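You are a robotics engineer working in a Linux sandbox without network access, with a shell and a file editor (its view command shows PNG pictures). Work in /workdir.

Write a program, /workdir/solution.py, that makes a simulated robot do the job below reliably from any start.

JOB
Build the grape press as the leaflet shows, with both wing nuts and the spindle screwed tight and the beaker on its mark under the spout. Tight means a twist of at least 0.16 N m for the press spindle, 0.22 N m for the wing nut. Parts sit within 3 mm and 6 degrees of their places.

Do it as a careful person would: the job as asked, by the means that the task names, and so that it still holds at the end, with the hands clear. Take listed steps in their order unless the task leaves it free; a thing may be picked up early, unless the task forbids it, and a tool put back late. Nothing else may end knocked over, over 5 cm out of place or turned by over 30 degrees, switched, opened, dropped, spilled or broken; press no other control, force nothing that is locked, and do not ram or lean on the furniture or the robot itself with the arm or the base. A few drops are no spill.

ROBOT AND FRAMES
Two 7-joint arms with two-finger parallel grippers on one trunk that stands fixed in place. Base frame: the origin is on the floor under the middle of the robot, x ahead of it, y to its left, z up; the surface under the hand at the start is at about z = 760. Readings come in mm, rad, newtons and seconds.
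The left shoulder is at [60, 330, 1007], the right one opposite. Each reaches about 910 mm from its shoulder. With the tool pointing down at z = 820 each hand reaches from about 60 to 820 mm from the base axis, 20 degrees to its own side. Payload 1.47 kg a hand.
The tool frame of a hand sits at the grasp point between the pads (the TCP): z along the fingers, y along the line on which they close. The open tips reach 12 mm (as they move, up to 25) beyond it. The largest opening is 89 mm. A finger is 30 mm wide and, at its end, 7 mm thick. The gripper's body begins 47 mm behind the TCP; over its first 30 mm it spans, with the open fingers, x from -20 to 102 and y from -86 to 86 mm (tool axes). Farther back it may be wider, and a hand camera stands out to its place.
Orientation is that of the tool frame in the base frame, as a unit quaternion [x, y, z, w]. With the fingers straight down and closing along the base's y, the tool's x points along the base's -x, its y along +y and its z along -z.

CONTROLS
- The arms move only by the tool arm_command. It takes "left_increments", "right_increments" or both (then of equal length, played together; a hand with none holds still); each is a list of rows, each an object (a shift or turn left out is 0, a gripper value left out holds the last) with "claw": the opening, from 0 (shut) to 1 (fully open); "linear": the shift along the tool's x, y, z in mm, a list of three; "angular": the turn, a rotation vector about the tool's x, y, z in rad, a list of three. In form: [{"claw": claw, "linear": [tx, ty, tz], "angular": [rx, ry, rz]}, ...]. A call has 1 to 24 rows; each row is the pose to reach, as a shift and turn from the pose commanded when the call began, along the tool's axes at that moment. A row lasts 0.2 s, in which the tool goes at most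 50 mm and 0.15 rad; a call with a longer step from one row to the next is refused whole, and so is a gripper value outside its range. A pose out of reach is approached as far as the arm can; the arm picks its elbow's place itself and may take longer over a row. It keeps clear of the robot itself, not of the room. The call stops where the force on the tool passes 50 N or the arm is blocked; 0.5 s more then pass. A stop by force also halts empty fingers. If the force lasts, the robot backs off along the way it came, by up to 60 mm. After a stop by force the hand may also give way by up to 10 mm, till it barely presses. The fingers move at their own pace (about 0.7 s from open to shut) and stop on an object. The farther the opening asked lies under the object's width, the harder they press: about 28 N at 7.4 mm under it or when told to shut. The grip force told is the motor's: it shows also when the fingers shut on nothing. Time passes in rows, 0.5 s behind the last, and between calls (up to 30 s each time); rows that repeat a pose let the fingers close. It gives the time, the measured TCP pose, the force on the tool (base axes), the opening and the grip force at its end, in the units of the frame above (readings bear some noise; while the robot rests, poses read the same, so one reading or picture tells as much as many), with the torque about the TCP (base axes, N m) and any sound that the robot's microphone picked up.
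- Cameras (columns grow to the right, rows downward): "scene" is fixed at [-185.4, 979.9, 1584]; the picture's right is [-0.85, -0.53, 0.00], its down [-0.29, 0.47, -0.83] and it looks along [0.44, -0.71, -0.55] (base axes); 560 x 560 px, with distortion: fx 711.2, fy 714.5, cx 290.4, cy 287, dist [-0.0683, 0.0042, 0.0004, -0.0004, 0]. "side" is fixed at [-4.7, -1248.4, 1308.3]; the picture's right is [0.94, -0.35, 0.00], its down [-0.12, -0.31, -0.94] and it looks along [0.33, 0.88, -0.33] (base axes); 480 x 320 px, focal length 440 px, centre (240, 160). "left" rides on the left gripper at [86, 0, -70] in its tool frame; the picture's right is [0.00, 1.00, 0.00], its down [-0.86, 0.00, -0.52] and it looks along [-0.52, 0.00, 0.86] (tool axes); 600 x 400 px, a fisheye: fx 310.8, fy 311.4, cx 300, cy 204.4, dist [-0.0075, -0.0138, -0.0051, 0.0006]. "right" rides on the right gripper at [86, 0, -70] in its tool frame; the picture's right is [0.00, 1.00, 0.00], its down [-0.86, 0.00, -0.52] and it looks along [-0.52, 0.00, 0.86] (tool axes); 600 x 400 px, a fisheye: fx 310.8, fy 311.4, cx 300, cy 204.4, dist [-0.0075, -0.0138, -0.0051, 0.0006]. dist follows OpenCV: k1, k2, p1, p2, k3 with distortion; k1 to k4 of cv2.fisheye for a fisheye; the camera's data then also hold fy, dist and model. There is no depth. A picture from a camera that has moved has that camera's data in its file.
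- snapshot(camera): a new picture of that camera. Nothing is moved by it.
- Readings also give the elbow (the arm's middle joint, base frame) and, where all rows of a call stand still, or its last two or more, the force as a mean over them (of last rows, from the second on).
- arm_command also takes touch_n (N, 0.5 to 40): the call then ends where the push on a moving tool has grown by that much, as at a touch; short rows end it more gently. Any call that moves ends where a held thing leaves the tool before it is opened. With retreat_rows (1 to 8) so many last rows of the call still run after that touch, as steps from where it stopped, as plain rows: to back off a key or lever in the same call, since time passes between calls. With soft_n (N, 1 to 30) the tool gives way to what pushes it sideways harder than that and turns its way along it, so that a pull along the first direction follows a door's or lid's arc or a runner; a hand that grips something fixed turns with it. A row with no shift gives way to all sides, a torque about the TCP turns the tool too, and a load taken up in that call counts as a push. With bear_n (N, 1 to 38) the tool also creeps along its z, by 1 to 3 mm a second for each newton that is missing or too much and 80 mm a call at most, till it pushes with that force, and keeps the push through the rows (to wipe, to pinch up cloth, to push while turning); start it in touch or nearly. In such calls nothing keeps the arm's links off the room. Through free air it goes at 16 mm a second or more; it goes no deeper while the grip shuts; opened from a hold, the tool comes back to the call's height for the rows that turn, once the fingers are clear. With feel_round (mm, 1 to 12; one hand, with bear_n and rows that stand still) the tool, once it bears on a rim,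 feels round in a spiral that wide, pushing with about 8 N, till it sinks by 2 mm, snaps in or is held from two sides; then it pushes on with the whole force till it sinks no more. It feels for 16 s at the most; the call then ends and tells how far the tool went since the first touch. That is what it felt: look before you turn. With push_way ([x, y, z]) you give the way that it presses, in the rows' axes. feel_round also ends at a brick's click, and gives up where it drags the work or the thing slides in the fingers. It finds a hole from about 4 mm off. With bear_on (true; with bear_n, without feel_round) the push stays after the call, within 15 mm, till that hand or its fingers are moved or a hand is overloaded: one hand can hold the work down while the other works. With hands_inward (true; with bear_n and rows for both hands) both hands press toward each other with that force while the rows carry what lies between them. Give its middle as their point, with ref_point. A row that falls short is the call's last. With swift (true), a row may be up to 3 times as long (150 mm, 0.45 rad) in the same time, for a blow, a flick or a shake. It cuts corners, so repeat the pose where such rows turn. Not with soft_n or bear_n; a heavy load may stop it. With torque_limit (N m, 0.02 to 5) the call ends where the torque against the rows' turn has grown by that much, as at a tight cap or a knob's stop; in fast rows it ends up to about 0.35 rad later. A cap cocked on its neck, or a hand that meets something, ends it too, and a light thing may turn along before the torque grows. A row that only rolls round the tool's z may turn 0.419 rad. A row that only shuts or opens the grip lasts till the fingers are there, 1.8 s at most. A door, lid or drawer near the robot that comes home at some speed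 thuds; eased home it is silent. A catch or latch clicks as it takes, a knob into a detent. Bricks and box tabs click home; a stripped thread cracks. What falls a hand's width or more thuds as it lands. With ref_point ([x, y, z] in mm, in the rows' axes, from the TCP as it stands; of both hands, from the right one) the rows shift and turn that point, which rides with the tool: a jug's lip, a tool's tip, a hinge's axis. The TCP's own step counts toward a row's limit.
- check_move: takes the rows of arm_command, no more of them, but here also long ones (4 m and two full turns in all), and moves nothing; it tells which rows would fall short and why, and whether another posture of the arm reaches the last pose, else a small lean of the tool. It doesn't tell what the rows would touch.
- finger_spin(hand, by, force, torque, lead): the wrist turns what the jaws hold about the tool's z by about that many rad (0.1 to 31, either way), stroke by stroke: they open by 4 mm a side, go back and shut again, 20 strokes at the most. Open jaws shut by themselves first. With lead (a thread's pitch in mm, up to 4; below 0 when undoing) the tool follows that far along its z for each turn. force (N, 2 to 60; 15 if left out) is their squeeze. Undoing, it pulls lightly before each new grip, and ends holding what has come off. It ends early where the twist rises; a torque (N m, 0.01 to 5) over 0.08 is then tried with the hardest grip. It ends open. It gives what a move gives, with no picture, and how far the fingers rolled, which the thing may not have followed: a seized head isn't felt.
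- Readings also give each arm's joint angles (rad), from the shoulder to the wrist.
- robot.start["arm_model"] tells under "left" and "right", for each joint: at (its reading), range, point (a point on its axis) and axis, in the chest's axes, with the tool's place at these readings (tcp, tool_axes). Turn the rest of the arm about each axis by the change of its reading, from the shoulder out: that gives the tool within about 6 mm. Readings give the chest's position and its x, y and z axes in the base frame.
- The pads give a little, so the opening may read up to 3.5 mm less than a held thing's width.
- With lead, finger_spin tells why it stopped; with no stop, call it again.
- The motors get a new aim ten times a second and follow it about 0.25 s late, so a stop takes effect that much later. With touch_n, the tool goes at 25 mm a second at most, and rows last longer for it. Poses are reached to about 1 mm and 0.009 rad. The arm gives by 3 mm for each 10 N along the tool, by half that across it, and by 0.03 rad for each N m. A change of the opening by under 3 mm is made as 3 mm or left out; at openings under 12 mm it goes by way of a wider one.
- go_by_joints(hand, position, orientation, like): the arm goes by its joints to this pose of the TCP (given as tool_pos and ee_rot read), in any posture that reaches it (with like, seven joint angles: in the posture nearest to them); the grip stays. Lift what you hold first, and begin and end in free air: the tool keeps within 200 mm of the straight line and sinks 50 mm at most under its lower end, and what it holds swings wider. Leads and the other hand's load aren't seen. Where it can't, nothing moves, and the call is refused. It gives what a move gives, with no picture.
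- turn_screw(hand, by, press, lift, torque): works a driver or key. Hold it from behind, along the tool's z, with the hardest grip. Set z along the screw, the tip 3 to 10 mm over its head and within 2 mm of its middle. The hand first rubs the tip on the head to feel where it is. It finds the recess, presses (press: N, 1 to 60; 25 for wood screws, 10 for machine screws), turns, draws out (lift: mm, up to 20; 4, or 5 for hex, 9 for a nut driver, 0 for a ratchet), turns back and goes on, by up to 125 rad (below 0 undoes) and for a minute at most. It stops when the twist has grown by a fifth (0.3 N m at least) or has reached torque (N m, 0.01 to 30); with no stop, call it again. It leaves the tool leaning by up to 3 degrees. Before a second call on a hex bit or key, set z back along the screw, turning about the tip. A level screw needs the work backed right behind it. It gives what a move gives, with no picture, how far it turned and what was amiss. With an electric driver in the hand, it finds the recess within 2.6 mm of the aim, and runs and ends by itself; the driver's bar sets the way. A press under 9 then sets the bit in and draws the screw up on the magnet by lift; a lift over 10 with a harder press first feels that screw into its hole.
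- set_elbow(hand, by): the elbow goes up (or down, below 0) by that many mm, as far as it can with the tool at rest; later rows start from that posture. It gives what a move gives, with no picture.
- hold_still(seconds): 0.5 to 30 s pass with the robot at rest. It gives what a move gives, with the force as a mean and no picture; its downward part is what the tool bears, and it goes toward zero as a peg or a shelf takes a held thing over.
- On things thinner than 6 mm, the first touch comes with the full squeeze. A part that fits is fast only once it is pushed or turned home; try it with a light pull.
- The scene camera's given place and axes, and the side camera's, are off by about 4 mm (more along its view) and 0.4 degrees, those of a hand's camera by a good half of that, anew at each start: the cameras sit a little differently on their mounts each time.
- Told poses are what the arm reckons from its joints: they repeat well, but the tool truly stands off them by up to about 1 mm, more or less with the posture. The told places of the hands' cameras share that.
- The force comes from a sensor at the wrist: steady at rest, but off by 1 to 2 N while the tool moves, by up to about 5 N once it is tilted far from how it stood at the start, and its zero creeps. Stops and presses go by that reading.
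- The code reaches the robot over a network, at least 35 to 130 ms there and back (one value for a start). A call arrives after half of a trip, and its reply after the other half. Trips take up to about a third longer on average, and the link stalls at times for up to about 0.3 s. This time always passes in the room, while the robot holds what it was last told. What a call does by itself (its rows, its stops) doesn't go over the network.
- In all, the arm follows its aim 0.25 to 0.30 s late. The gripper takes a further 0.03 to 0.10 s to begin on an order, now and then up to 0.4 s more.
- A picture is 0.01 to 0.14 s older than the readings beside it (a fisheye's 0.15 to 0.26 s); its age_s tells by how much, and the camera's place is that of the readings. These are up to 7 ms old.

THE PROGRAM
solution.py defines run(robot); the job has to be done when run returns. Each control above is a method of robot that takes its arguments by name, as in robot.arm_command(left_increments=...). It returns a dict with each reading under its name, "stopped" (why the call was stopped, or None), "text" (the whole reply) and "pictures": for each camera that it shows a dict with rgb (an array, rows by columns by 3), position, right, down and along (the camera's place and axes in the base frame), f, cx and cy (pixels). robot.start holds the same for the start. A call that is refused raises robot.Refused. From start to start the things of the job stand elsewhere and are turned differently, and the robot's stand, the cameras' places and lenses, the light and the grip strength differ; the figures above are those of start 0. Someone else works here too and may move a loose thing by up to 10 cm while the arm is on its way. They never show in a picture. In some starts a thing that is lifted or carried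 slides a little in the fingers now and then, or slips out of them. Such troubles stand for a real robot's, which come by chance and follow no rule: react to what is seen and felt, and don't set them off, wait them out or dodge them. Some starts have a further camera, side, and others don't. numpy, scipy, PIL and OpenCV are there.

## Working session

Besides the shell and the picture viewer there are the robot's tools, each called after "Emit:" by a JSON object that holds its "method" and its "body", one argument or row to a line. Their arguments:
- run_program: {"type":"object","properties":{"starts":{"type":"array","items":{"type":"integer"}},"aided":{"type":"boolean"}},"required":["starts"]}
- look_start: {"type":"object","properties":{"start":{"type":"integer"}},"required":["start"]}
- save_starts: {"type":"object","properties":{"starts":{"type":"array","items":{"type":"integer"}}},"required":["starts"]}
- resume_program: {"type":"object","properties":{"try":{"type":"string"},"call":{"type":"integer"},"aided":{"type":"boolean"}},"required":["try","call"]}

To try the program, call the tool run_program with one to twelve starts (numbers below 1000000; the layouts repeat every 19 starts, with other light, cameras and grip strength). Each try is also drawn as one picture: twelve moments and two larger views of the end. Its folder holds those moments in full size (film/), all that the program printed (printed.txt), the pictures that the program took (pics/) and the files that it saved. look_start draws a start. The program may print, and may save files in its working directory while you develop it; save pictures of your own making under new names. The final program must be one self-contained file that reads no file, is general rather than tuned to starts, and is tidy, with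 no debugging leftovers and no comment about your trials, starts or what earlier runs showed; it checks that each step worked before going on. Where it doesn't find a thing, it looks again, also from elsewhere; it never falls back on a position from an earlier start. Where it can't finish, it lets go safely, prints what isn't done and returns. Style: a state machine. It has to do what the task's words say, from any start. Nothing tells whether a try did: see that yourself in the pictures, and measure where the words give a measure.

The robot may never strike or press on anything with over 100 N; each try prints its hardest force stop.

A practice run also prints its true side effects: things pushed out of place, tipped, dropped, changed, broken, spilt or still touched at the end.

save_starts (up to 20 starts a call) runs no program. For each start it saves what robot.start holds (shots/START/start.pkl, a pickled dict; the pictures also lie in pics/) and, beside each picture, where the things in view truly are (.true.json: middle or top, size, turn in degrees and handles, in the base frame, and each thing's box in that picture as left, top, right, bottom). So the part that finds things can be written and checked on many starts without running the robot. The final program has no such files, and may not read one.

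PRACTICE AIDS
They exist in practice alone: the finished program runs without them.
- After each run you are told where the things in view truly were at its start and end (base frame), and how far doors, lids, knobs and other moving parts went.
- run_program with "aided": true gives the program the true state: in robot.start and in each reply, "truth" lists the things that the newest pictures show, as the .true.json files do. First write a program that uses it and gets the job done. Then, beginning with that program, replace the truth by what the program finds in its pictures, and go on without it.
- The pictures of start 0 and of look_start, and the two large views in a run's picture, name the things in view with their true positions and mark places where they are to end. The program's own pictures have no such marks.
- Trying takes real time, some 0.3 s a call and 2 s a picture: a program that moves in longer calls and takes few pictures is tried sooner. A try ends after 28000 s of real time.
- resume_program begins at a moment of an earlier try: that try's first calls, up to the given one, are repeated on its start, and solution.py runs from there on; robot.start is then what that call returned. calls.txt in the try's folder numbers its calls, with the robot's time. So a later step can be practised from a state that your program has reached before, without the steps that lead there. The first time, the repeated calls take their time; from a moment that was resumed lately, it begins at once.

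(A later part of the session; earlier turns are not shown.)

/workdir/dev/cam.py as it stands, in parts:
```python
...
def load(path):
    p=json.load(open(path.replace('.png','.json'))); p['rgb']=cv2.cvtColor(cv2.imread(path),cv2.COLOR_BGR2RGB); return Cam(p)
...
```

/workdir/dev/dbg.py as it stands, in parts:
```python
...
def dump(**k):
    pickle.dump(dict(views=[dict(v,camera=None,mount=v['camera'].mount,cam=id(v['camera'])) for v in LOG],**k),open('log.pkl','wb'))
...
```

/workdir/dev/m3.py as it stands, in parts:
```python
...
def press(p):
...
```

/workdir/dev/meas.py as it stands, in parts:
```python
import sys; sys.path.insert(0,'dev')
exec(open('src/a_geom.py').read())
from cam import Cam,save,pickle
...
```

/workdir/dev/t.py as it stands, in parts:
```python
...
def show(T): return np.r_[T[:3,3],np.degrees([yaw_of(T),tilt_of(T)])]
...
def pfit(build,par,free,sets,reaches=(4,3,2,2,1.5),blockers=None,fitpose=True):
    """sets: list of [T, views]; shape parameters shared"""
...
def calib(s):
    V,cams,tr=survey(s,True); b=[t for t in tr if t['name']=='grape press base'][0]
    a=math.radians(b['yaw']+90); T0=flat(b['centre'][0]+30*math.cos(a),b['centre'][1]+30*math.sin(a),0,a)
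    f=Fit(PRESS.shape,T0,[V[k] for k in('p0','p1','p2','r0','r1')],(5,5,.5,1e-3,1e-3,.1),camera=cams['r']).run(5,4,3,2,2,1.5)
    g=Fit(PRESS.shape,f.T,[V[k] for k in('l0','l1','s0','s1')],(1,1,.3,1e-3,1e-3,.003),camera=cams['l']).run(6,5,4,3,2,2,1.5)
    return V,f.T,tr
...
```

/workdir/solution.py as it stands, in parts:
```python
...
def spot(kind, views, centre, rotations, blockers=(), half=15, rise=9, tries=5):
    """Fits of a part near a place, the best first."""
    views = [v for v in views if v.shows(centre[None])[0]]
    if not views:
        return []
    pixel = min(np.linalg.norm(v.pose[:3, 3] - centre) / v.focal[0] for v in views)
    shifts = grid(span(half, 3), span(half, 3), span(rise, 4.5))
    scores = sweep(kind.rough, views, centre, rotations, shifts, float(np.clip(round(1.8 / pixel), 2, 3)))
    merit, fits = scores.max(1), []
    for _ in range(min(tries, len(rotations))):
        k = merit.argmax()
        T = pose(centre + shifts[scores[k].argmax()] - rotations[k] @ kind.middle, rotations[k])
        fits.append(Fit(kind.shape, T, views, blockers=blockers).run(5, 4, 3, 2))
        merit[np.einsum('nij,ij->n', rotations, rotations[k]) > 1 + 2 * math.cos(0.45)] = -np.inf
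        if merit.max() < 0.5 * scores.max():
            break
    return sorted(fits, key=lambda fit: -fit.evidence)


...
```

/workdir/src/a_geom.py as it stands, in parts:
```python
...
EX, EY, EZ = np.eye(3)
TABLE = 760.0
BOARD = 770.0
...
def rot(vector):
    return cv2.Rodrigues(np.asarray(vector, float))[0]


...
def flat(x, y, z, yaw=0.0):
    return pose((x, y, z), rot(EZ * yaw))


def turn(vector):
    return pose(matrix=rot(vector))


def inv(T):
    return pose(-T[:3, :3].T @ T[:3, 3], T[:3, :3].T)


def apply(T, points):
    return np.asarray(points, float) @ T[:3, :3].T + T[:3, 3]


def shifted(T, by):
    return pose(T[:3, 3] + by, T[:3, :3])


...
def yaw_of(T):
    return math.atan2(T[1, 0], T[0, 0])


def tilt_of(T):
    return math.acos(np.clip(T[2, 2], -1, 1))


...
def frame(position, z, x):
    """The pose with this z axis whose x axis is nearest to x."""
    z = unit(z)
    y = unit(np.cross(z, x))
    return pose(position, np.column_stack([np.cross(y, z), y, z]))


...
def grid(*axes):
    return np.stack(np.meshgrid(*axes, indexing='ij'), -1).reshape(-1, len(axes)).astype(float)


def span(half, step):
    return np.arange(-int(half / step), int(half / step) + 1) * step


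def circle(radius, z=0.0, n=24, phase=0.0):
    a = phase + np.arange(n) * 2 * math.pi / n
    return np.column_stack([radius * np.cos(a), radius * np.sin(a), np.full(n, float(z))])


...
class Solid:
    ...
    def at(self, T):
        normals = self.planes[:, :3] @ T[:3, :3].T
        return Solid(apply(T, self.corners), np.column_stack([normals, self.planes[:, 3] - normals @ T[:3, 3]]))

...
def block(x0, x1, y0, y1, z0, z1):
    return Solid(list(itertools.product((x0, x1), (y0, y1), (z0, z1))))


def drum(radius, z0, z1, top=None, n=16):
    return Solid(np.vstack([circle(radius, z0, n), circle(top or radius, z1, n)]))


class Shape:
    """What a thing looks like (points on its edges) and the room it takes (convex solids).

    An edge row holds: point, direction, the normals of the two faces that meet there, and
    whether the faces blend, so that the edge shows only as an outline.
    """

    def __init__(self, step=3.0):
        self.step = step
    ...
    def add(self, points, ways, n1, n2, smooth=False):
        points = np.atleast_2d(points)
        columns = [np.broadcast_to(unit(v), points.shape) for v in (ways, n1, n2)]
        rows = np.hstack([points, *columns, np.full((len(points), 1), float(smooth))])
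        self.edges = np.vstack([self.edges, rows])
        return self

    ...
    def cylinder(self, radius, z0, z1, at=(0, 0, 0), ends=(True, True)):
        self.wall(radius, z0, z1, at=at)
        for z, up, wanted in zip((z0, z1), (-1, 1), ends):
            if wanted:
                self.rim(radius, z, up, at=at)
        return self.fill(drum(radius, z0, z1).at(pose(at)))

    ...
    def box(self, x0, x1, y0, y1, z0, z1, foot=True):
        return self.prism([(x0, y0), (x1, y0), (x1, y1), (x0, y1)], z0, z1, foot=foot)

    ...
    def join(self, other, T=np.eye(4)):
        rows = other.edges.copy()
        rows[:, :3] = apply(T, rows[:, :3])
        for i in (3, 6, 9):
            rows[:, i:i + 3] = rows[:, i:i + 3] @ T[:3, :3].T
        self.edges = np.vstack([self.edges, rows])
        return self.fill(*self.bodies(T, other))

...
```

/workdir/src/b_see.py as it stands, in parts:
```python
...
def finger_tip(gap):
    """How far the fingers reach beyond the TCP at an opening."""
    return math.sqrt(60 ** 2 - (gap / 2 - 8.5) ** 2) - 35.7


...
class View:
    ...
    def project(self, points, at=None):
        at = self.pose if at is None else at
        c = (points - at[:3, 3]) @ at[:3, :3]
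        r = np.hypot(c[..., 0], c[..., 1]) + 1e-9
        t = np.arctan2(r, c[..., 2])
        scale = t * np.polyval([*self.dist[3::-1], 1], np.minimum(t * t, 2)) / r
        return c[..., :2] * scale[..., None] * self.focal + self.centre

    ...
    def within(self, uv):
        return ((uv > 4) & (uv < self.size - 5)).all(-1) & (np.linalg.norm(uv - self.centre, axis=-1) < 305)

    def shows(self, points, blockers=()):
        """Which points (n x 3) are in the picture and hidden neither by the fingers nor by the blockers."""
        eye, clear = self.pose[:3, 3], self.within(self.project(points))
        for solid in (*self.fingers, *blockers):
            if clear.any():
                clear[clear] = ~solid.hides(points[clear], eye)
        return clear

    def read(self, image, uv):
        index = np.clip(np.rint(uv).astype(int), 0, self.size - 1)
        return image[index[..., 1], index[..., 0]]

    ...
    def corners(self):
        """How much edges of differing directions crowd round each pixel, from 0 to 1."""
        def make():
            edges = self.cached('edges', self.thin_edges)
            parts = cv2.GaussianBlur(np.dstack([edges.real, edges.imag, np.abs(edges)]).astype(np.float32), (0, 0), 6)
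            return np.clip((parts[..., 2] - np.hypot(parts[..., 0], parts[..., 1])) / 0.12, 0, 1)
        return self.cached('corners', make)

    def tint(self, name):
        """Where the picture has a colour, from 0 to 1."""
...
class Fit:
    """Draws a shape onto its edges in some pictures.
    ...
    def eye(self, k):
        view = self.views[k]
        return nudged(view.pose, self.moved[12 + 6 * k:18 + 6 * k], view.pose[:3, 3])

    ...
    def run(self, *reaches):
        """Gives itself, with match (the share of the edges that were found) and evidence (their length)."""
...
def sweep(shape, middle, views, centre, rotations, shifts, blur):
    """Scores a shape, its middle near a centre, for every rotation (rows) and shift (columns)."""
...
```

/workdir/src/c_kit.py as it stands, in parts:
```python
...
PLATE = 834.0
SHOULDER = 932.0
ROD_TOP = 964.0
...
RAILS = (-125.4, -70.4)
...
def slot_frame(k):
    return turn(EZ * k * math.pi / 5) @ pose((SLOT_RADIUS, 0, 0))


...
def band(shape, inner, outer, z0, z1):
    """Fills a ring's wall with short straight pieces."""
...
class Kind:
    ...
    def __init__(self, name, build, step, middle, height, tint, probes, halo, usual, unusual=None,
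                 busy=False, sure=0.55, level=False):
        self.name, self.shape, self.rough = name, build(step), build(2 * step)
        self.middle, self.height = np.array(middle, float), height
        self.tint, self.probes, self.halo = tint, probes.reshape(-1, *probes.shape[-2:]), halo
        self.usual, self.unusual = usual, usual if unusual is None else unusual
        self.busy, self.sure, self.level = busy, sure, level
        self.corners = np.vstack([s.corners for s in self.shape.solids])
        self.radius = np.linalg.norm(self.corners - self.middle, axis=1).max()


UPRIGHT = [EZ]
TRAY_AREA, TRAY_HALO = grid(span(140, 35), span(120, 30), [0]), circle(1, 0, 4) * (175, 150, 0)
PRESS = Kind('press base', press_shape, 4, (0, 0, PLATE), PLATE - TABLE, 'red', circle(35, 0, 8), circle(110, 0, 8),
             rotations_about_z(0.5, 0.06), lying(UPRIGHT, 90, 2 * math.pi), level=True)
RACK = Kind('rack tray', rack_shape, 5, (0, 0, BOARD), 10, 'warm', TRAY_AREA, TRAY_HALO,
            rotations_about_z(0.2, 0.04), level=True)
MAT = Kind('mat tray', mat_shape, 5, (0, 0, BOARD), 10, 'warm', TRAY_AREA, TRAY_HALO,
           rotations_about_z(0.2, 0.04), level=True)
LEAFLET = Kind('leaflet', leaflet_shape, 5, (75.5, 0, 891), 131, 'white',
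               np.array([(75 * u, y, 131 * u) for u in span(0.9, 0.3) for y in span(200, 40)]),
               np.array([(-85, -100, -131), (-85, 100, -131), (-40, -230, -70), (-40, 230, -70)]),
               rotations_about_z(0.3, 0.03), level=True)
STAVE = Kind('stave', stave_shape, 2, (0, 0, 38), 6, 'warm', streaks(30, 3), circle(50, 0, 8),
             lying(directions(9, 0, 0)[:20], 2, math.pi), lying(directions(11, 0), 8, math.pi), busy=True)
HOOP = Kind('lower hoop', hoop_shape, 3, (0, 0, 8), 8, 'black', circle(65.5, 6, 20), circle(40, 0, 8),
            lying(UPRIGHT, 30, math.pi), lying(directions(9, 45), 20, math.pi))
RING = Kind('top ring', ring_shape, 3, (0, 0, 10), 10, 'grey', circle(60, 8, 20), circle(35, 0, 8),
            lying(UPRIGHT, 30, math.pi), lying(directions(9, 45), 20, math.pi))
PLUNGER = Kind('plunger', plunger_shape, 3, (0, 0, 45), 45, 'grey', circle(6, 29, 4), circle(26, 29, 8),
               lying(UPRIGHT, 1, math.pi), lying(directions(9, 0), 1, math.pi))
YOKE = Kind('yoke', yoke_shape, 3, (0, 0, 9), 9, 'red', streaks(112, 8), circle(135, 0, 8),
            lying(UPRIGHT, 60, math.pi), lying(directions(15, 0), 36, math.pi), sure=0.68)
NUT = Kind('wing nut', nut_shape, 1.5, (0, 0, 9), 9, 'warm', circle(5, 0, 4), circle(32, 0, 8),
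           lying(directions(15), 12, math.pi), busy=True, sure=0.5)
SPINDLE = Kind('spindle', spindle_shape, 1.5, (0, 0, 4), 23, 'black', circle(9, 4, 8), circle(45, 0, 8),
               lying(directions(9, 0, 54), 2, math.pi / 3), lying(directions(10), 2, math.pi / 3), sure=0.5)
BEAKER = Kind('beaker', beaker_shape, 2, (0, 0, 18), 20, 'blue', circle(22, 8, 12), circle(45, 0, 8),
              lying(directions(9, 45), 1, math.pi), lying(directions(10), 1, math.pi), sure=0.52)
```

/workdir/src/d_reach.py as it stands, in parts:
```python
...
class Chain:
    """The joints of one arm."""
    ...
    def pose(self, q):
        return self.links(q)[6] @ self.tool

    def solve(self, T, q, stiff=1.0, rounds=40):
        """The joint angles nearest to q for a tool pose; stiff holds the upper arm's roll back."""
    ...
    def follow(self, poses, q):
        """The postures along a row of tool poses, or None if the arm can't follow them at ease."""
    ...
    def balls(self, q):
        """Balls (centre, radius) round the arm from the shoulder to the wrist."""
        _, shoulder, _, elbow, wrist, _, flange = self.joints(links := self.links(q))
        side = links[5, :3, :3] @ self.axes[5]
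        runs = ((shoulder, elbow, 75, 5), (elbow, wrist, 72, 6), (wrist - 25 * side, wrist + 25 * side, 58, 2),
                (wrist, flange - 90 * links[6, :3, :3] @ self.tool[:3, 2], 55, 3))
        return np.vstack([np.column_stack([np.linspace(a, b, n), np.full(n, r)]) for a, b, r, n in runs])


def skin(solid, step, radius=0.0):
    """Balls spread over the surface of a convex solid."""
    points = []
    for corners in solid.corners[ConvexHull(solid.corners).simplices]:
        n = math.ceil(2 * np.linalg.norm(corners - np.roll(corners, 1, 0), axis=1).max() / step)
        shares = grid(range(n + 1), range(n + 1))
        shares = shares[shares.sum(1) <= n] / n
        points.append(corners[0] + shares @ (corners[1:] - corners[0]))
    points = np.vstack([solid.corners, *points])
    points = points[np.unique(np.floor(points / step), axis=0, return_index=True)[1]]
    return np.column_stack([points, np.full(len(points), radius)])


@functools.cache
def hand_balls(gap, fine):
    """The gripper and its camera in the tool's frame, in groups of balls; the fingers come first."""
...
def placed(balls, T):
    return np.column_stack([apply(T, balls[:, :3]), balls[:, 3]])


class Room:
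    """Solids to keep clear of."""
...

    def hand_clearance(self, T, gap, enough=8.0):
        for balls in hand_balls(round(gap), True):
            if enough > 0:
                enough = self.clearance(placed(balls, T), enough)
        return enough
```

View /workdir/pics/a.png

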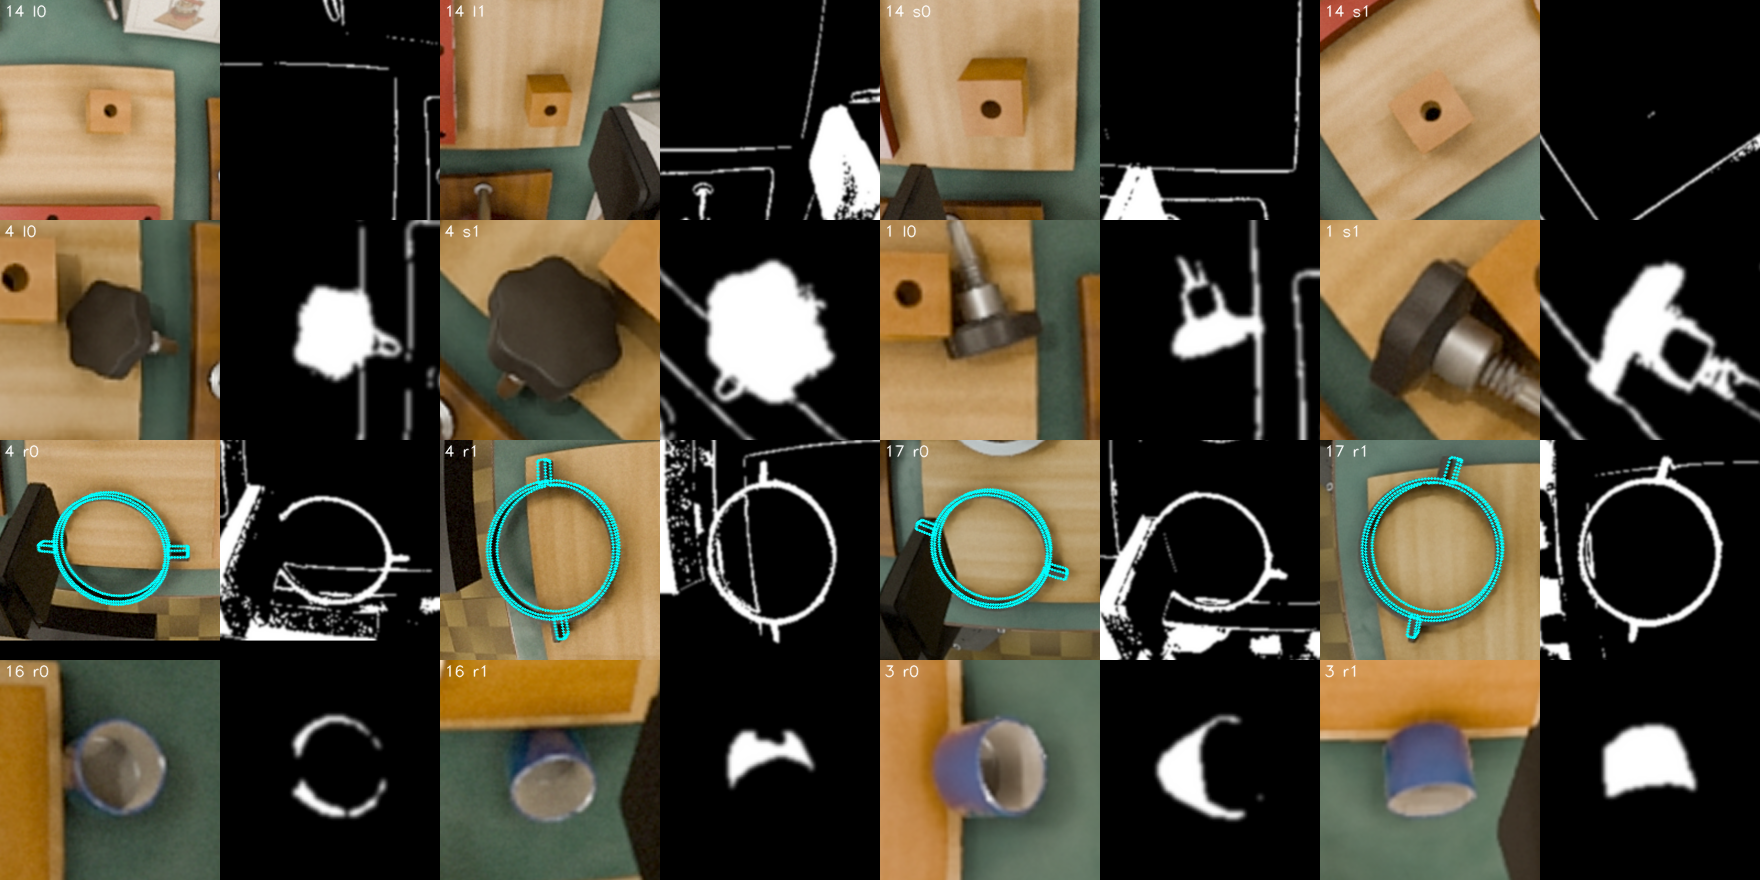

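```bash
cd /workdir && python3 - <<'EOF'
# move skin() to geometry, add balls to kinds
s=open('src/d_reach.py').read()
i=s.index('def skin('); j=s.index('@functools.cache')
skin=s[i:j]; s=s[:i]+s[j:]
open('src/d_reach.py','w').write(s)
g=open('src/a_geom.py').read()
g=g.replace('class Shape:',skin+'class Shape:')
open('src/a_geom.py','w').write(g)
s=open('src/c_kit.py').read()
s=s.replace("""        self.radius = np.linalg.norm(self.corners - self.middle, axis=1).max()
""","""        self.radius = np.linalg.norm(self.corners - self.middle, axis=1).max()

    @functools.cached_property
    def balls(self):
        return np.vstack([skin(solid, 4 * self.shape.step) for solid in self.shape.solids])
""")
open('src/c_kit.py','w').write(s)
EOF
cat > src/c_spot.py <<'EOF'


# ---------------------------------------------------------------- spotting

def hints(kind, views, places, count, blockers=()):
    """The places whose colour and clutter speak most for a thing of this kind."""
    total, seen = np.zeros((len(places), len(kind.probes))), np.zeros(len(places))
    for view in views:
        image = view.tint(kind.tint) * view.corners() if kind.busy else view.tint(kind.tint)
        shown = view.shows(places, blockers)
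        inside = view.read(image, view.project(places[shown, None, None] + kind.probes)).mean(2)
        outside = view.read(image, view.project(places[shown, None] + kind.halo)).mean(1, keepdims=True)
        total[shown] += np.sqrt(inside) * (1 - 0.7 * outside)
        seen += shown
    merit, best = total.max(1) / (seen + 0.5), []
    while len(best) < count and merit.max() > 0.1:
        best.append(places[merit.argmax()])
        merit[np.linalg.norm(places - best[-1], axis=1) < max(20, 0.25 * kind.radius)] = 0
    return best


def spot(kind, views, centre, rotations, blockers=(), half=15, rise=9, tries=3):
    """Fits of a thing whose middle is near a place, the best first."""
    views = [v for v in views if v.within(v.project(centre))]
    if not views:
        return []
    pixel = min(np.linalg.norm(v.pose[:3, 3] - centre) / v.focal[0] for v in views)
    shifts = grid(span(half, 3), span(half, 3), span(0 if kind.level else rise, 4.5))
    blur = float(np.clip(round(1.8 / pixel), 2, 3))
    scores = sweep(kind.rough, kind.middle, views, centre, rotations, shifts, blur)
    give = (10, 10, 0.1, 1e-4, 1e-4, 0.2) if kind.level else (10, 10, 10, 0.4, 0.4, 0.4)
    fits, least = [], 0.6 * scores.max()
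    while len(fits) < tries and scores.max() > least:
        k, i = np.unravel_index(scores.argmax(), scores.shape)
        T = pose(centre + shifts[i] - rotations[k] @ kind.middle, rotations[k])
        fits.append(Fit(kind.shape, T, views, give, blockers=blockers).run(5, 4, 3, 2))
        alike = np.einsum('nij,ij->n', rotations, rotations[k]) > 1 + 2 * math.cos(0.45)
        scores[np.ix_(alike, (np.abs(shifts - shifts[i]) < (10, 10, 5)).all(1))] = -np.inf
    return sorted(fits, key=lambda fit: -fit.evidence)
EOF
cat > src/f_scene.py <<'EOF'


# ---------------------------------------------------------------- what stands where

class Thing:
    """A thing whose pose is known. A part that is in its place has a seat: that pose on the press."""

    def __init__(self, kind, T):
        self.kind, self.seat = kind, None
        self.move(T)

    def move(self, T):
        self.T, self.bodies, self.centre = T, self.kind.shape.bodies(T), apply(T, self.kind.middle)


class Scene:
    def __init__(self, shoulders):
        self.things = []
        self.fixtures = [block(-500, 1500, -1500, 1500, TABLE - 100, TABLE)]
        self.fixtures += [drum(75, TABLE, 1080).at(pose((*shoulder[:2], 0))) for shoulder in shoulders]

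    def loose(self, kind):
        return [thing for thing in self.things if thing.kind is kind and thing.seat is None]

    def one(self, kind):
        return next(iter(self.loose(kind)), None)

    def bodies(self, *but):
        return [body for thing in self.things if thing not in but for body in thing.bodies]

    def fences(self):
        """What lies beyond the trays isn't known, so the hands keep high there."""
        if not self.one(LEAFLET):
            return [block(150, 1500, -1500, 1500, TABLE, 1030)]
        if not self.one(RACK):
            return [block(-300, 900, 150, 1200, TABLE, 900).at(self.one(PRESS).T)]
        return [fence.at(self.one(RACK).T) for fence in (block(-100, 900, 215, 900, TABLE, 930),
                                                         block(185, 900, 85, 900, TABLE, 810))]

    def room(self, *but, fenced=True):
        return Room(self.fixtures + self.bodies(*but) + (self.fences() if fenced else []))

    def rests(self, kind, T, *but):
        """Whether a part can lie like this: on something, and in nothing."""
        balls = placed(kind.balls, T)
        return -2.5 < self.room(*but, fenced=False).clearance(balls, 5) < 4

    def search(self, kind, views, centre, half, wanted=1, unusual=False, count=5):
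        """Looks for things of a kind in the square round a place. Notes and gives those that it finds."""
        step, blockers = (12 if kind.level else 5), self.bodies()
        xy = centre[:2] + grid(span(half, step), span(half, step))
        ground = np.full(len(xy), TABLE) if kind.level else self.room(fenced=False).ground(xy)
        fits, found = [], []
        for place in hints(kind, views, np.column_stack([xy, ground + kind.height]), count, blockers):
            fits += spot(kind, views, place, kind.unusual if unusual else kind.usual, blockers,
                         half=42 if kind.level else 15, rise=18 if unusual else 9, tries=1 if kind.level else 3)
        for fit in sorted(fits, key=lambda fit: -fit.evidence):
            thing = Thing(kind, fit.T)
            new = all(np.linalg.norm(thing.centre - other.centre) > 12 for other in self.loose(kind))
            if len(found) < wanted and new and fit.match > kind.sure and (kind.level or self.rests(kind, fit.T)):
                found.append(thing)
                self.things.append(thing)
        return found

    def refit(self, thing, views, give, *reaches, **options):
        return Fit(thing.kind.shape, thing.T, views, give, blockers=self.bodies(thing), **options).run(*reaches)

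    def find_staves(self, views):
        """Notes the staves that stand in the rails."""
        rack = self.one(RACK).T
        staves = [Thing(STAVE, rack @ pose((x, y, BOARD))) for x in RAILS for y in span(104, 52)]
        self.things += staves
        for stave in staves:
            fit = self.refit(stave, views, (1, 4, 0.3, 0.01, 0.02, 0.02), 6, 4, 3, 2)
            stave.move(fit.T)
            if fit.match < 0.4:
                self.things.remove(stave)
EOF
cat > src/g_plan.py <<'EOF'


# ---------------------------------------------------------------- grips

FREE = 20.0
SLACK = 10.0
ACROSS_X = turn(EZ * math.pi / 2)


def lean(T):
    """How far a tool is from pointing straight down."""
    return math.pi - tilt_of(T)


class Grip:
    """A way to hold a part: the tool's pose in the part's frame."""

    def __init__(self, T, width, cost):
        self.T, self.width, self.cost = T, width, cost


class Pinch:
    """Two opposite faces of a part, across the y of a frame; xs and zs bound where they may be held."""

    TURNS = [turn(EY * k * math.pi / 12) @ turn(EZ * flip) for k in range(24) for flip in (0, math.pi)]

    def __init__(self, T, width, xs, zs, cost=0.0):
        self.T, self.width, self.cost = T, width, cost
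        self.patch = grid(np.linspace(*xs, 5), [0], np.linspace(*zs, 5))

    @functools.cache
    def grips(self, k):
        """The grips with the tool in the k-th turn about the closing axis, the firmest first."""
        x, _, z = (self.patch @ self.TURNS[k][:3, :3]).T
        out = []
        for aside, depth in grid(span(15, 3), np.arange(z.min() + 2, z.max() + 8, 2.5)):
            inside = np.minimum(15 - np.abs(x - x.mean() - aside), np.minimum(depth - z, 34 - depth + z))
            cover = np.clip(inside / 4, 0, 1).mean()
            if cover > 0.2:
                tcp = pose((x.mean() + aside, 0, depth - finger_tip(self.width)))
                cost = 1.5 * (1 - cover) ** 2 + 0.012 * abs(aside) + 0.003 * (depth - z.min())
                out.append(Grip(self.T @ self.TURNS[k] @ tcp, self.width, cost))
        return sorted(out, key=lambda grip: grip.cost)


def spins(count, period=2 * math.pi):
    return [turn(EZ * period * k / count) for k in range(count)]


def flips(height):
    return [np.eye(4), pose((0, 0, height), rot(EX * math.pi))]


PINCHES = {
    STAVE: [Pinch(flip @ across, width, (-half, half), zs, cost + extra) for flip in flips(76)
            for across, width, half, cost in ((ACROSS_X, 9, 12, 0), (np.eye(4), 28, 3, 0.2))
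            for zs, extra in (((54, 73), 0), ((34, 54), 0.5))],
    HOOP: [Pinch(spin, 7.6, (69, 88), (1, 15)) for spin in spins(2)]
    + [Pinch(spin @ pose((0, 64.5, 0)), 5.3, (-10, 10), (1, 15), 1) for spin in spins(8)],
    RING: [Pinch(spin, 7, (69, 88), (1, 13)) for spin in spins(2)]
    + [Pinch(spin @ pose((0, 59.5, 0)), 15, (-10, 10), (5, 19), 1) for spin in spins(8)],
    PLUNGER: [Pinch(spin, 24, (0, 0), zs, cost) for spin in spins(6, math.pi)
              for zs, cost in (((57, 75), 0), ((35, 55), 0.5))],
    YOKE: [Pinch(ACROSS_X, 30, (x - 10, x + 10), (2, 17), abs(x) / 80) for x in (0, -40, 40)],
    NUT: [Pinch(ACROSS_X, 39.7, (-2, 2), (14, 21)), Pinch(np.eye(4), 17, (-2, 2), (4, 12), 0.1),
          Pinch(pose((0, 0, 11.1), rot(EX * math.pi / 2)), 22, (-10, 10), (-2, 2), 1)],
    SPINDLE: [Pinch(spin @ across, width, (-half, half), zs, cost) for spin in spins(3, math.pi)
              for across, width, half, zs, cost in ((np.eye(4), 46.3, 9, (1, 11), 0), (ACROSS_X, 51, 2, (1, 11), 0.1),
                                                    (np.eye(4), 21.4, 0, (-17, -5), 0.6))],
    BEAKER: [Pinch(spin, 48, (0, 0), (14, 34)) for spin in spins(6, math.pi)],
}
SYMMETRIES = {
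    STAVE: [spin @ flip for spin in spins(2) for flip in flips(76)],
    HOOP: [spin @ flip for spin in spins(2) for flip in flips(16)],
    RING: spins(2), YOKE: spins(2), PLUNGER: spins(12), NUT: spins(12), SPINDLE: spins(12), BEAKER: spins(12),
}


# ---------------------------------------------------------------- planning a carry

class Place:
    """Where a part is to be put down: the poses that will do, how deep it sinks in, and its way in from aside."""

    def __init__(self, poses, entry=0.0, aside=np.zeros(3), final=False):
        self.poses, self.entry, self.aside, self.final = poses, entry, aside, final


class Carry:
    """A planned carry. The ways are rows of tool poses from the work out into free air."""

    def __init__(self, cost, arm, thing, grip, place, goal, ways, postures):
        self.cost, self.arm, self.thing, self.grip, self.place, self.goal = cost, arm, thing, grip, place, goal
        self.approach, self.lift, self.lower, self.leave = ways
        self.q_pick, self.q_place = postures


def load_balls(gap, kind=None, hold=None):
    """Balls round the hand and the part in it, in the tool's frame."""
    hand = hand_balls(round(gap), False)[0]
    return hand if kind is None else np.vstack([hand, placed(kind.balls, hold)])


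def way_out(T, direction, room, balls, least=30.0):
    """Tool poses along a direction, up to the first one in free air."""
    way = [T]
    for far in np.arange(15, 240, 15):
        way.append(shifted(T, far * direction))
        if far >= least and room.clearance(placed(balls, way[-1]), FREE) >= FREE:
            return way
    return None


class Planner:
    """Finds an arm and a grip that take a part from where it lies to a place."""

    def __init__(self, arms, scene, thing, margin=1.0, but=()):
        self.arms, self.thing, self.margin = arms, thing, margin
        self.room = scene.room(thing, *but, fenced=margin > 0)
        self.own = Room(thing.kind.shape.solids)
        self.picks, self.reached = {}, {}

    def postures(self, arm, T):
        key = (arm, *np.rint(T[:3, 3] / 30), *np.rint(T[:3, :2].ravel() * 12))
        if key not in self.reached:
            self.reached[key] = arm.chain.postures(T)
        return self.reached[key]

    def ways(self, grip, T, aside):
        """For the part at a pose: the clearance, the way of the open hand and the way of the loaded hand."""
        kind, tool, gap = self.thing.kind, T @ grip.T, grip.width + SLACK
        clearance = min(self.room.hand_clearance(tool, gap, self.margin), 6)
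        if clearance < self.margin or self.own.hand_clearance(grip.T, gap, 0.5) < 0.5:
            return None
        with_part = Room(self.room.solids + kind.shape.bodies(T))
        empty = way_out(tool, -tool[:3, 2], with_part, load_balls(gap), 45)
        loaded = way_out(shifted(tool, aside), EZ, self.room, load_balls(grip.width, kind, inv(grip.T)))
        if not empty or not loaded:
            return None
        for width, way in ((grip.width, loaded), (gap, empty[1:])):
            for pose_ in way[:7]:
                clearance = min(clearance, self.room.hand_clearance(pose_, width, self.margin))
                if clearance < self.margin:
                    return None
        return clearance, empty, loaded

    def pick(self, grip):
        if grip not in self.picks:
            self.picks[grip] = self.ways(grip, self.thing.T, np.zeros(3))
        return self.picks[grip]

    def posture(self, arm, first, second):
        """A posture at the free end of one way from which the arm can go in, and out along another."""
        for q in self.postures(arm, first[0]):
            q = arm.chain.solve(first[-1], q, stiff=40)
            path = q is not None and arm.chain.follow(first[::-2] + second[::2] + second[-1:], q)
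            if path and all(self.room.clearance(arm.chain.balls(q), 10) >= 10 for q in path[::3]):
                return max(map(arm.chain.strain, path)), q
        return None

    def options(self, place):
        """The tool's turns at both ends that are worth trying, the most upright first."""
        out = []
        for pinch in PINCHES[self.thing.kind]:
            for k, turned in enumerate(Pinch.TURNS):
                tool = pinch.T @ pose(pinch.patch.mean(0)) @ turned @ pose((0, 0, -15))
                if (low := lean(self.thing.T @ tool)) < 1.2:
                    out += [(pinch.cost + 0.8 * low ** 2 + 0.6 * high ** 2, pinch, k, goal, tool)
                            for goal in place.poses if (high := lean(goal @ tool)) < 1.75]
        return sorted(out, key=lambda option: option[0])

    def carry(self, place, shunned=lambda arm, grip: 0.0):
        """The best carry to a place, or None."""
        best, bound = None, np.inf
        for base, pinch, k, goal, tool in self.options(place):
            if base > bound:
                break
            arms = [arm for arm in self.arms
                    if self.postures(arm, self.thing.T @ tool) and self.postures(arm, goal @ tool)]
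            for grip in pinch.grips(k) if arms else ():
                if base + grip.cost > bound:
                    break
                there = self.pick(grip) and self.ways(grip, goal, place.aside)
                if not there:
                    continue
                here = self.pick(grip)
                cramped = 0.06 * (12 - here[0] - there[0])
                for arm in arms:
                    start = self.posture(arm, here[1], here[2])
                    end = start and self.posture(arm, there[2], there[1])
                    if end:
                        cost = base + grip.cost + cramped + shunned(arm, grip)
                        cost += 0.4 * max(start[0], end[0]) ** 2 + 0.1 * self.arms.index(arm)
                        if best is None or cost < best.cost:
                            best = Carry(cost, arm, self.thing, grip, place, goal,
                                         (here[1], here[2], there[2], there[1]), (start[1], end[1]))
                            bound = cost - 0.15
        return best
EOF
python3 - <<'EOF'
s=open('/workdir/src/d_reach.py').read()
i=s.index('    def hand_clearance(')
s=s[:i]+'''    def hand_clearance(self, T, gap, least):
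        """The hand's distance from the solids, up to 6 mm. It stops measuring once that is under least."""
        clearance = 6.0
        for balls in hand_balls(round(gap), True):
            if clearance >= least:
                clearance = self.clearance(placed(balls, T), clearance)
        return clearance
'''
open('/workdir/src/d_reach.py','w').write(s)
s=open('/workdir/src/g_plan.py').read()
s=s.replace("clearance = min(self.room.hand_clearance(tool, gap, self.margin), 6)","clearance = self.room.hand_clearance(tool, gap, self.margin)")
open('/workdir/src/g_plan.py','w').write(s)
EOF
cat > src/h_steps.py <<'EOF'


# ---------------------------------------------------------------- the leaflet's steps

class Thread:
    """How a part is screwed down: how far it sinks, the twist asked for, and how its head is held."""

    def __init__(self, sink, twist, tips, width, sweep, lobes):
        self.sink, self.twist, self.tips, self.width, self.sweep, self.lobes = sink, twist, tips, width, sweep, lobes


class Step:
    """One part and its seat, in the frame of the press."""

    def __init__(self, kind, seat, entry, push, aside=(0, 0, 0), thread=None):
        self.kind, self.seat, self.entry, self.push = kind, seat, entry, push
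        self.aside, self.thread = np.array(aside, float), thread

    def place(self, press):
        return Place([press @ self.seat @ symmetry for symmetry in SYMMETRIES[self.kind]],
                     self.entry, press[:3, :3] @ self.aside, final=True)


NUT_THREAD = Thread(sink=7.5, twist=0.22, tips=3.5, width=17, sweep=52, lobes=2)
SPINDLE_THREAD = Thread(sink=13, twist=0.16, tips=-3, width=46.3, sweep=62, lobes=6)
STEPS = [
    *(Step(STAVE, slot_frame(k) @ pose((0, 0, PLATE - 16)), 16, 10) for k in (0, 1, -1, 2, -2, 3, -3, 4, -4, 5)),
    Step(HOOP, pose((0, 0, PLATE)), 60, 8),
    Step(RING, pose((0, 0, PLATE + 44)), 16, 8),
    Step(PLUNGER, pose((0, 0, PLATE)), 63, 6),
    Step(YOKE, pose((0, 0, SHOULDER)), 32, 8),
    *(Step(NUT, pose((0, y, ROD_TOP - 6.5)), 6.5, 5, thread=NUT_THREAD) for y in (100, -100)),
    Step(SPINDLE, pose((0, 0, SHOULDER + 49)), 25, 5, thread=SPINDLE_THREAD),
    Step(BEAKER, pose((-118, 0, BOARD)), 0, 4, aside=(-22, 0, 3)),
]
EOF
cat > /tmp/p1.py <<'EOF'
exec(open('/workdir/dev/t.py').read())
RES=pickle.load(open('/tmp/res.pkl','rb'))
class FA:
    def __init__(s,st,name):
        s.name=name; chest=pose(st['chest position'],np.array(st['chest axes']).T); s.chain=Chain(st['arm_model'][name],chest)
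K={k.name:k for k in (RACK,MAT,YOKE,PLUNGER,SPINDLE,RING,HOOP,BEAKER)}
for s in map(int,sys.argv[1:]):
    st=pickle.load(open(f'/workdir/shots/{s}/start.pkl','rb')); arms=[FA(st,'right'),FA(st,'left')]
    V,P,tr=calib(s); sc=Scene([a.chain.shoulder for a in arms]); r=RES[s]
    sc.things+=[Thing(PRESS,P),Thing(LEAFLET,flat(P[0,3]+165,P[1,3],0)),Thing(RACK,r['rack tray']),Thing(MAT,r['mat tray'])]
    L=[V[k] for k in('l0','l1')]; R=[V[k] for k in('r0','r1')]
    sc.find_staves(L); t=time.time()
    for k,v,c in ((YOKE,L,RACK),(PLUNGER,L,RACK),(SPINDLE,L+[V['s0'],V['s1']],RACK),(RING,R,MAT),(HOOP,R,MAT),(BEAKER,R,MAT)):
        if not sc.search(k,v,sc.one(c).centre,230): print('  no',k.name)
    t1=time.time(); n=sc.search(NUT,R+[V[k] for k in('n0','n1','n2','n3')],sc.one(MAT).centre+(0,-120,0),170,wanted=2,count=8)
    print(s,'press',show(P),'staves',len(sc.loose(STAVE)),'nuts',len(n),f'{t1-t:.1f} {time.time()-t1:.1f}s')
    pickle.dump([(t.kind.name,t.T) for t in sc.things],open(f'/tmp/scene{s}.pkl','wb'))
    out=[]
    for step in STEPS:
        t=time.time(); c=None
        for th in sorted(sc.loose(step.kind),key=lambda t:np.linalg.norm(t.centre-P[:3,3]))[:2]:
            c=Planner(arms,sc,th).carry(step.place(P))
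            if c: break
        if not c: out.append(f'{step.kind.name} FAIL {time.time()-t:.1f}s'); continue
        out.append(f'{step.kind.name[-5:]} {c.arm.name[0]} w{c.grip.width:.0f} c{c.cost:.2f}/{c.grip.cost:.2f} {np.degrees(lean(th.T@c.grip.T)):.0f}>{np.degrees(lean(c.goal@c.grip.T)):.0f} {time.time()-t:.1f}s')
        th.move(c.goal); th.seat=step.seat
    print('   ',' | '.join(out))
EOF
OPENBLAS_NUM_THREADS=1 python3 /tmp/p1.py 0 15
```

```text
Still running in the background as job /tmp/bash_jobs.1000/093fd0f919cb (pid 2904).
```

```bash
cat /tmp/bash_jobs.1000/093fd0f919cb/stdout /tmp/bash_jobs.1000/093fd0f919cb/stderr; kill -- -$(cat /tmp/bash_jobs.1000/093fd0f919cb/pid); cd /workdir; OPENBLAS_NUM_THREADS=1 timeout -s INT 60 python3 -u /tmp/p1.py 0 2>&1 | tail -30
```

```text
  no plunger
  no top ring
  no lower hoop
0 press [413.59 -24.87  -0.06  -7.32   0.04] staves 10 nuts 2 4.8 8.0s
Traceback (most recent call last):
  File "/tmp/p1.py", line 22, in <module>
    c=Planner(arms,sc,th).carry(step.place(P))
  File "/workdir/src/g_plan.py", line 182, in carry
    there = self.pick(grip) and self.ways(grip, goal, place.aside)
  File "/workdir/src/g_plan.py", line 148, in pick
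    self.picks[grip] = self.ways(grip, self.thing.T, np.zeros(3))
  File "/workdir/src/g_plan.py", line 141, in ways
    clearance = min(clearance, self.room.hand_clearance(pose_, width, self.margin))
  File "/workdir/src/d_reach.py", line 144, in hand_clearance
    clearance = self.clearance(placed(balls, T), clearance)
  File "/workdir/src/d_reach.py", line 109, in placed
    return np.column_stack([apply(T, balls[:, :3]), balls[:, 3]])
KeyboardInterrupt
```

```bash
cd /workdir; cat > /tmp/pl.py <<'EOF'
exec(open('/workdir/dev/t.py').read())
class FA:
    def __init__(s,st,name):
        s.name=name; chest=pose(st['chest position'],np.array(st['chest axes']).T); s.chain=Chain(st['arm_model'][name],chest)
KINDS={k.name:k for k in (PRESS,LEAFLET,RACK,MAT,STAVE,YOKE,PLUNGER,SPINDLE,RING,HOOP,BEAKER,NUT)}
def scene(s):
    st=pickle.load(open(f'/workdir/shots/{s%19}/start.pkl','rb')); arms=[FA(st,'right'),FA(st,'left')]
    sc=Scene([a.chain.shoulder for a in arms]); sc.things=[Thing(KINDS[n],T) for n,T in pickle.load(open(f'/tmp/scene{s}.pkl','rb'))]
    return arms,sc,sc.one(PRESS).T
EOF
cat > /tmp/p2.py <<'EOF'
exec(open('/tmp/pl.py').read())
arms,sc,P=scene(0)
for t in sc.things: print(t.kind.name,show(t.T),len(t.bodies), sc.room(t,fenced=False).clearance(placed(t.kind.balls,t.T),5) if not t.kind.level else '')
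print([len(b) for b in hand_balls(19,True)],len(hand_balls(19,False)[0]))
th=sc.loose(STAVE)[5]; pl=Planner(arms,sc,th); o=pl.options(STEPS[0].place(P)); print(len(o))
base,pinch,k,goal,tool=o[0]; g=pinch.grips(k); print(len(g),[(show(x.T),round(x.cost,2)) for x in g[:3]])
g=g[0]; T=th.T@g.T
t=time.time(); print(pl.room.hand_clearance(T,19,1),time.time()-t,pl.own.hand_clearance(g.T,19,.5))
for b in hand_balls(19,True): print(pl.room.clearance(placed(b,T),6),pl.own.clearance(placed(b,g.T),6))
t=time.time(); print(pl.pick(g) and [len(x) for x in pl.pick(g)[1:]],time.time()-t); w=pl.ways(g,goal,np.zeros(3)); print(w and w[0])
RES=pickle.load(open('/tmp/res.pkl','rb'))
for K in (PLUNGER,RING,HOOP): T=RES[0][K.name]; print(K.name,show(T),sc.room(fenced=False).clearance(placed(K.balls,T),5))
EOF
OPENBLAS_NUM_THREADS=1 timeout -s INT 60 python3 -u /tmp/p2.py 2>&1 | tail -50
```

```text
press base [413.59 -24.87  -0.06  -7.32   0.04] 9 
leaflet [578.59 -24.87   0.     0.     0.  ] 1 
rack tray [403.59 268.48  -0.06  -0.13   0.  ] 6 
mat tray [ 402.54 -309.36   -0.12   -0.02    0.  ] 2 
stave [277.53 164.13 769.95  -0.63   0.05] 1 0.009451439536746875
stave [278.12 216.76 769.92  -0.42   0.09] 1 -0.04106570852911773
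stave [278.03 268.87 769.96  -0.53   0.25] 1 0.003568399285313717
stave [278.32 320.94 769.97  -0.41   0.07] 1 0.01641223416129378
stave [278.49 372.79 769.99   0.21   0.32] 1 -0.02000562409966733
stave [332.74 164.14 769.93  -0.66   0.22] 1 -0.03718203417281529
stave [333.52 216.59 769.94   0.13   0.15] 1 -0.010108102557182974
stave [333.99 268.67 769.96  -0.05   0.37] 1 -0.25842867649663503
stave [333.72 321.09 769.95  -0.55   0.38] 1 -0.03254027024217976
stave [333.96 372.81 769.96   0.13   0.18] 1 -0.027774790801288418
yoke [394.08 268.67 769.17  -0.17   2.06] 1 -2.05561368679696
spindle [550.97 233.63 794.31 170.89  69.3 ] 4 0.5145663509816814
beaker [ 488.24 -411.56  775.11    7.22    3.95] 1 1.58453247007958
wing nut [ 386.04 -441.96  779.28  -88.59   93.93] 3 0.5315805110587917
wing nut [ 436.83 -451.17  769.5   -40.15   93.88] 3 0.6492379288841903
[366, 366, 299, 302, 552, 96, 82, 112, 632] 402
288
80 [(array([ -0.  ,  -0.  ,  72.67, -90.  , 180.  ]), 0.09), (array([ -0.  ,  -0.  ,  75.17, -90.  , 180.  ]), 0.09), (array([ -0.  ,  -0.  ,  77.67, -90.  , 180.  ]), 0.16)]
6.0 0.0004343986511230469 4.999999999999998
6 4.999999999999998
6 4.999999999999998
6 6
6 6
6 6
6 6
6 6
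6 6
6 6
[5, 4] 0.0457615852355957
6.0
plunger [495.37 338.33 765.5   -4.91   0.69] -4.991372494377174
top ring [ 481.18 -271.47  767.45   89.92    0.29] -2.7543065120502206
lower hoop [ 324.03 -271.31  768.76   90.      1.76] -3.1192586751384397
```

```bash
cd /workdir; python3 - <<'EOF'
s=open('src/d_reach.py').read()
s=s.replace('''        """Balls (centre, radius) round the arm from the shoulder to the wrist."""
        _, shoulder, _, elbow,''','''        """Balls (centre, radius) round the forearm and the wrist."""
        _, _, _, elbow,''')
s=s.replace("runs = ((shoulder, elbow, 75, 5), (elbow, wrist, 72, 6),","runs = ((elbow, wrist, 72, 6),")
open('src/d_reach.py','w').write(s)
EOF
cat > /tmp/s1.py <<'EOF'
exec(open('/workdir/dev/t.py').read())
RES=pickle.load(open('/tmp/res.pkl','rb'))
D={}
for s in (0,1,2,3,5,6,7,8,9,10,12,13,15,16,18):
    V,P,tr=calib(s); tr={t['name']:t for t in tr}
    for K,name,z in ((PLUNGER,'pressing plunger',808),(RING,'top ring',779),(HOOP,'lower hoop',778),(YOKE,'press yoke',779)):
        T=RES[s][K.name]; c=apply(T,K.middle)
        if abs(tr[name]['centre'][2]-z)>0.6 or tilt_of(T)>0.06: continue
        vs=[v for v in V.values() if v.shows(c[None])[0] and np.linalg.norm(v.pose[:3,3]-c)<420]
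        bl=PRESS.shape.bodies(P)+[b for k in (RACK,MAT) for b in k.shape.bodies(RES[s][k.name])]
        f=Fit(K.shape,flat(*c[:2],770,yaw_of(T)),vs,(3,3,.01,1e-4,1e-4,.05),blockers=bl).run(4,3,2,2)
        D.setdefault(K.name,[]).append(([f.T,vs],bl,f.match,apply(f.T,K.middle)[:2]-tr[name]['centre'][:2]))
for k,v in D.items(): print(k,len(v),np.round([x[2] for x in v],2),np.mean([x[3] for x in v],0),np.std([x[3] for x in v],0),[len(x[0][1]) for x in v])
def run(name,build,par):
    v=D[name]; pfit(build,par,list(par),[x[0] for x in v],reaches=(3,2,2,1.5),blockers=[x[1] for x in v],fitpose=False)
class S(Shape):
    def rim(self,radius,z,up=1,out=1,at=(0,0,0)):
        radial=circle(1,0,96); wall=radial*out if out else EZ*up
        return self.add(radial*radius+EZ*z+at,np.cross(EZ,radial),EZ*up,wall)
run('plunger',lambda p:S(3.1).cylinder(p['r'],0,p['h']).cylinder(p['s'],p['h'],p['t'],ends=(False,True)),dict(r=49,h=12,s=12,t=76))
def hb(p):
    s=S(3.1).rim(p['o'],p['h']).rim(p['i'],p['h'],1,-1).rim(p['o'],0,-1).rim(p['i'],0,-1,-1)
    return band(s.box(66,p['e'],-p['w'],p['w'],0,p['t']).box(-p['e'],-66,-p['w'],p['w'],0,p['t']),p['i']-.5,p['o'],0,p['h'])
run('lower hoop',hb,dict(o=67,i=63.5,h=16,e=88,w=3.8,t=16))
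def rb(p):
    s=S(3.1).rim(p['o'],p['h']).rim(p['f'],p['h'],1,-1).rim(p['o'],0,-1).rim(p['i'],0,-1,-1)
    s.box(66,p['e'],-p['w'],p['w'],0,p['t']).box(-p['e'],-66,-p['w'],p['w'],0,p['t'])
    return band(band(s,p['i']-.5,p['o'],0,16),p['f']-.5,p['o'],16,p['h'])
run('top ring',rb,dict(o=67,i=63.5,f=54,h=19,e=88,w=3.5,t=14))
run('yoke',lambda p:S(3.1).box(-p['w'],p['w'],-p['l'],p['l'],0,p['h']),dict(w=15,l=114,h=18))
EOF
OPENBLAS_NUM_THREADS=1 timeout -s INT 500 python3 -u /tmp/s1.py 2>&1 | tail -50
```

```text
plunger 15 [0.73 0.79 0.69 0.68 0.7  0.81 0.67 0.71 0.69 0.76 0.79 0.72 0.75 0.75 0.7 ] [0.49 0.04] [1.17 1.07] [4, 3, 3, 3, 3, 3, 4, 3, 4, 4, 4, 4, 2, 3, 2]
top ring 15 [0.84 0.78 0.81 0.8  0.81 0.8  0.82 0.74 0.83 0.83 0.75 0.74 0.8  0.77 0.82] [0.15 0.13] [1.04 1.  ] [3, 4, 4, 5, 5, 3, 5, 4, 4, 3, 3, 4, 4, 4, 5]
lower hoop 15 [0.79 0.77 0.74 0.72 0.76 0.71 0.77 0.64 0.75 0.79 0.69 0.7  0.68 0.71 0.83] [-0.24  0.07] [1.06 0.95] [4, 4, 4, 5, 5, 4, 5, 5, 2, 4, 4, 4, 4, 4, 5]
yoke 11 [0.92 0.91 0.87 0.9  0.92 0.91 0.9  0.88 0.95 0.91 0.93] [ 0.36 -0.09] [0.51 0.78] [4, 4, 4, 4, 4, 4, 4, 4, 4, 4, 4]
{'r': 48.3, 'h': 13.11, 's': 12.08, 't': 75.23} med 0.54
{'o': 66.99, 'i': 63.22, 'h': 15.58, 'e': 87.11, 'w': 3.41, 't': 15.31} med 0.43
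{'o': 66.61, 'i': 65.9, 'f': 53.37, 'h': 18.62, 'e': 87.16, 'w': 3.67, 't': 14.19} med 0.45
{'w': 14.84, 'l': 114.08, 'h': 17.13} med 0.3
```

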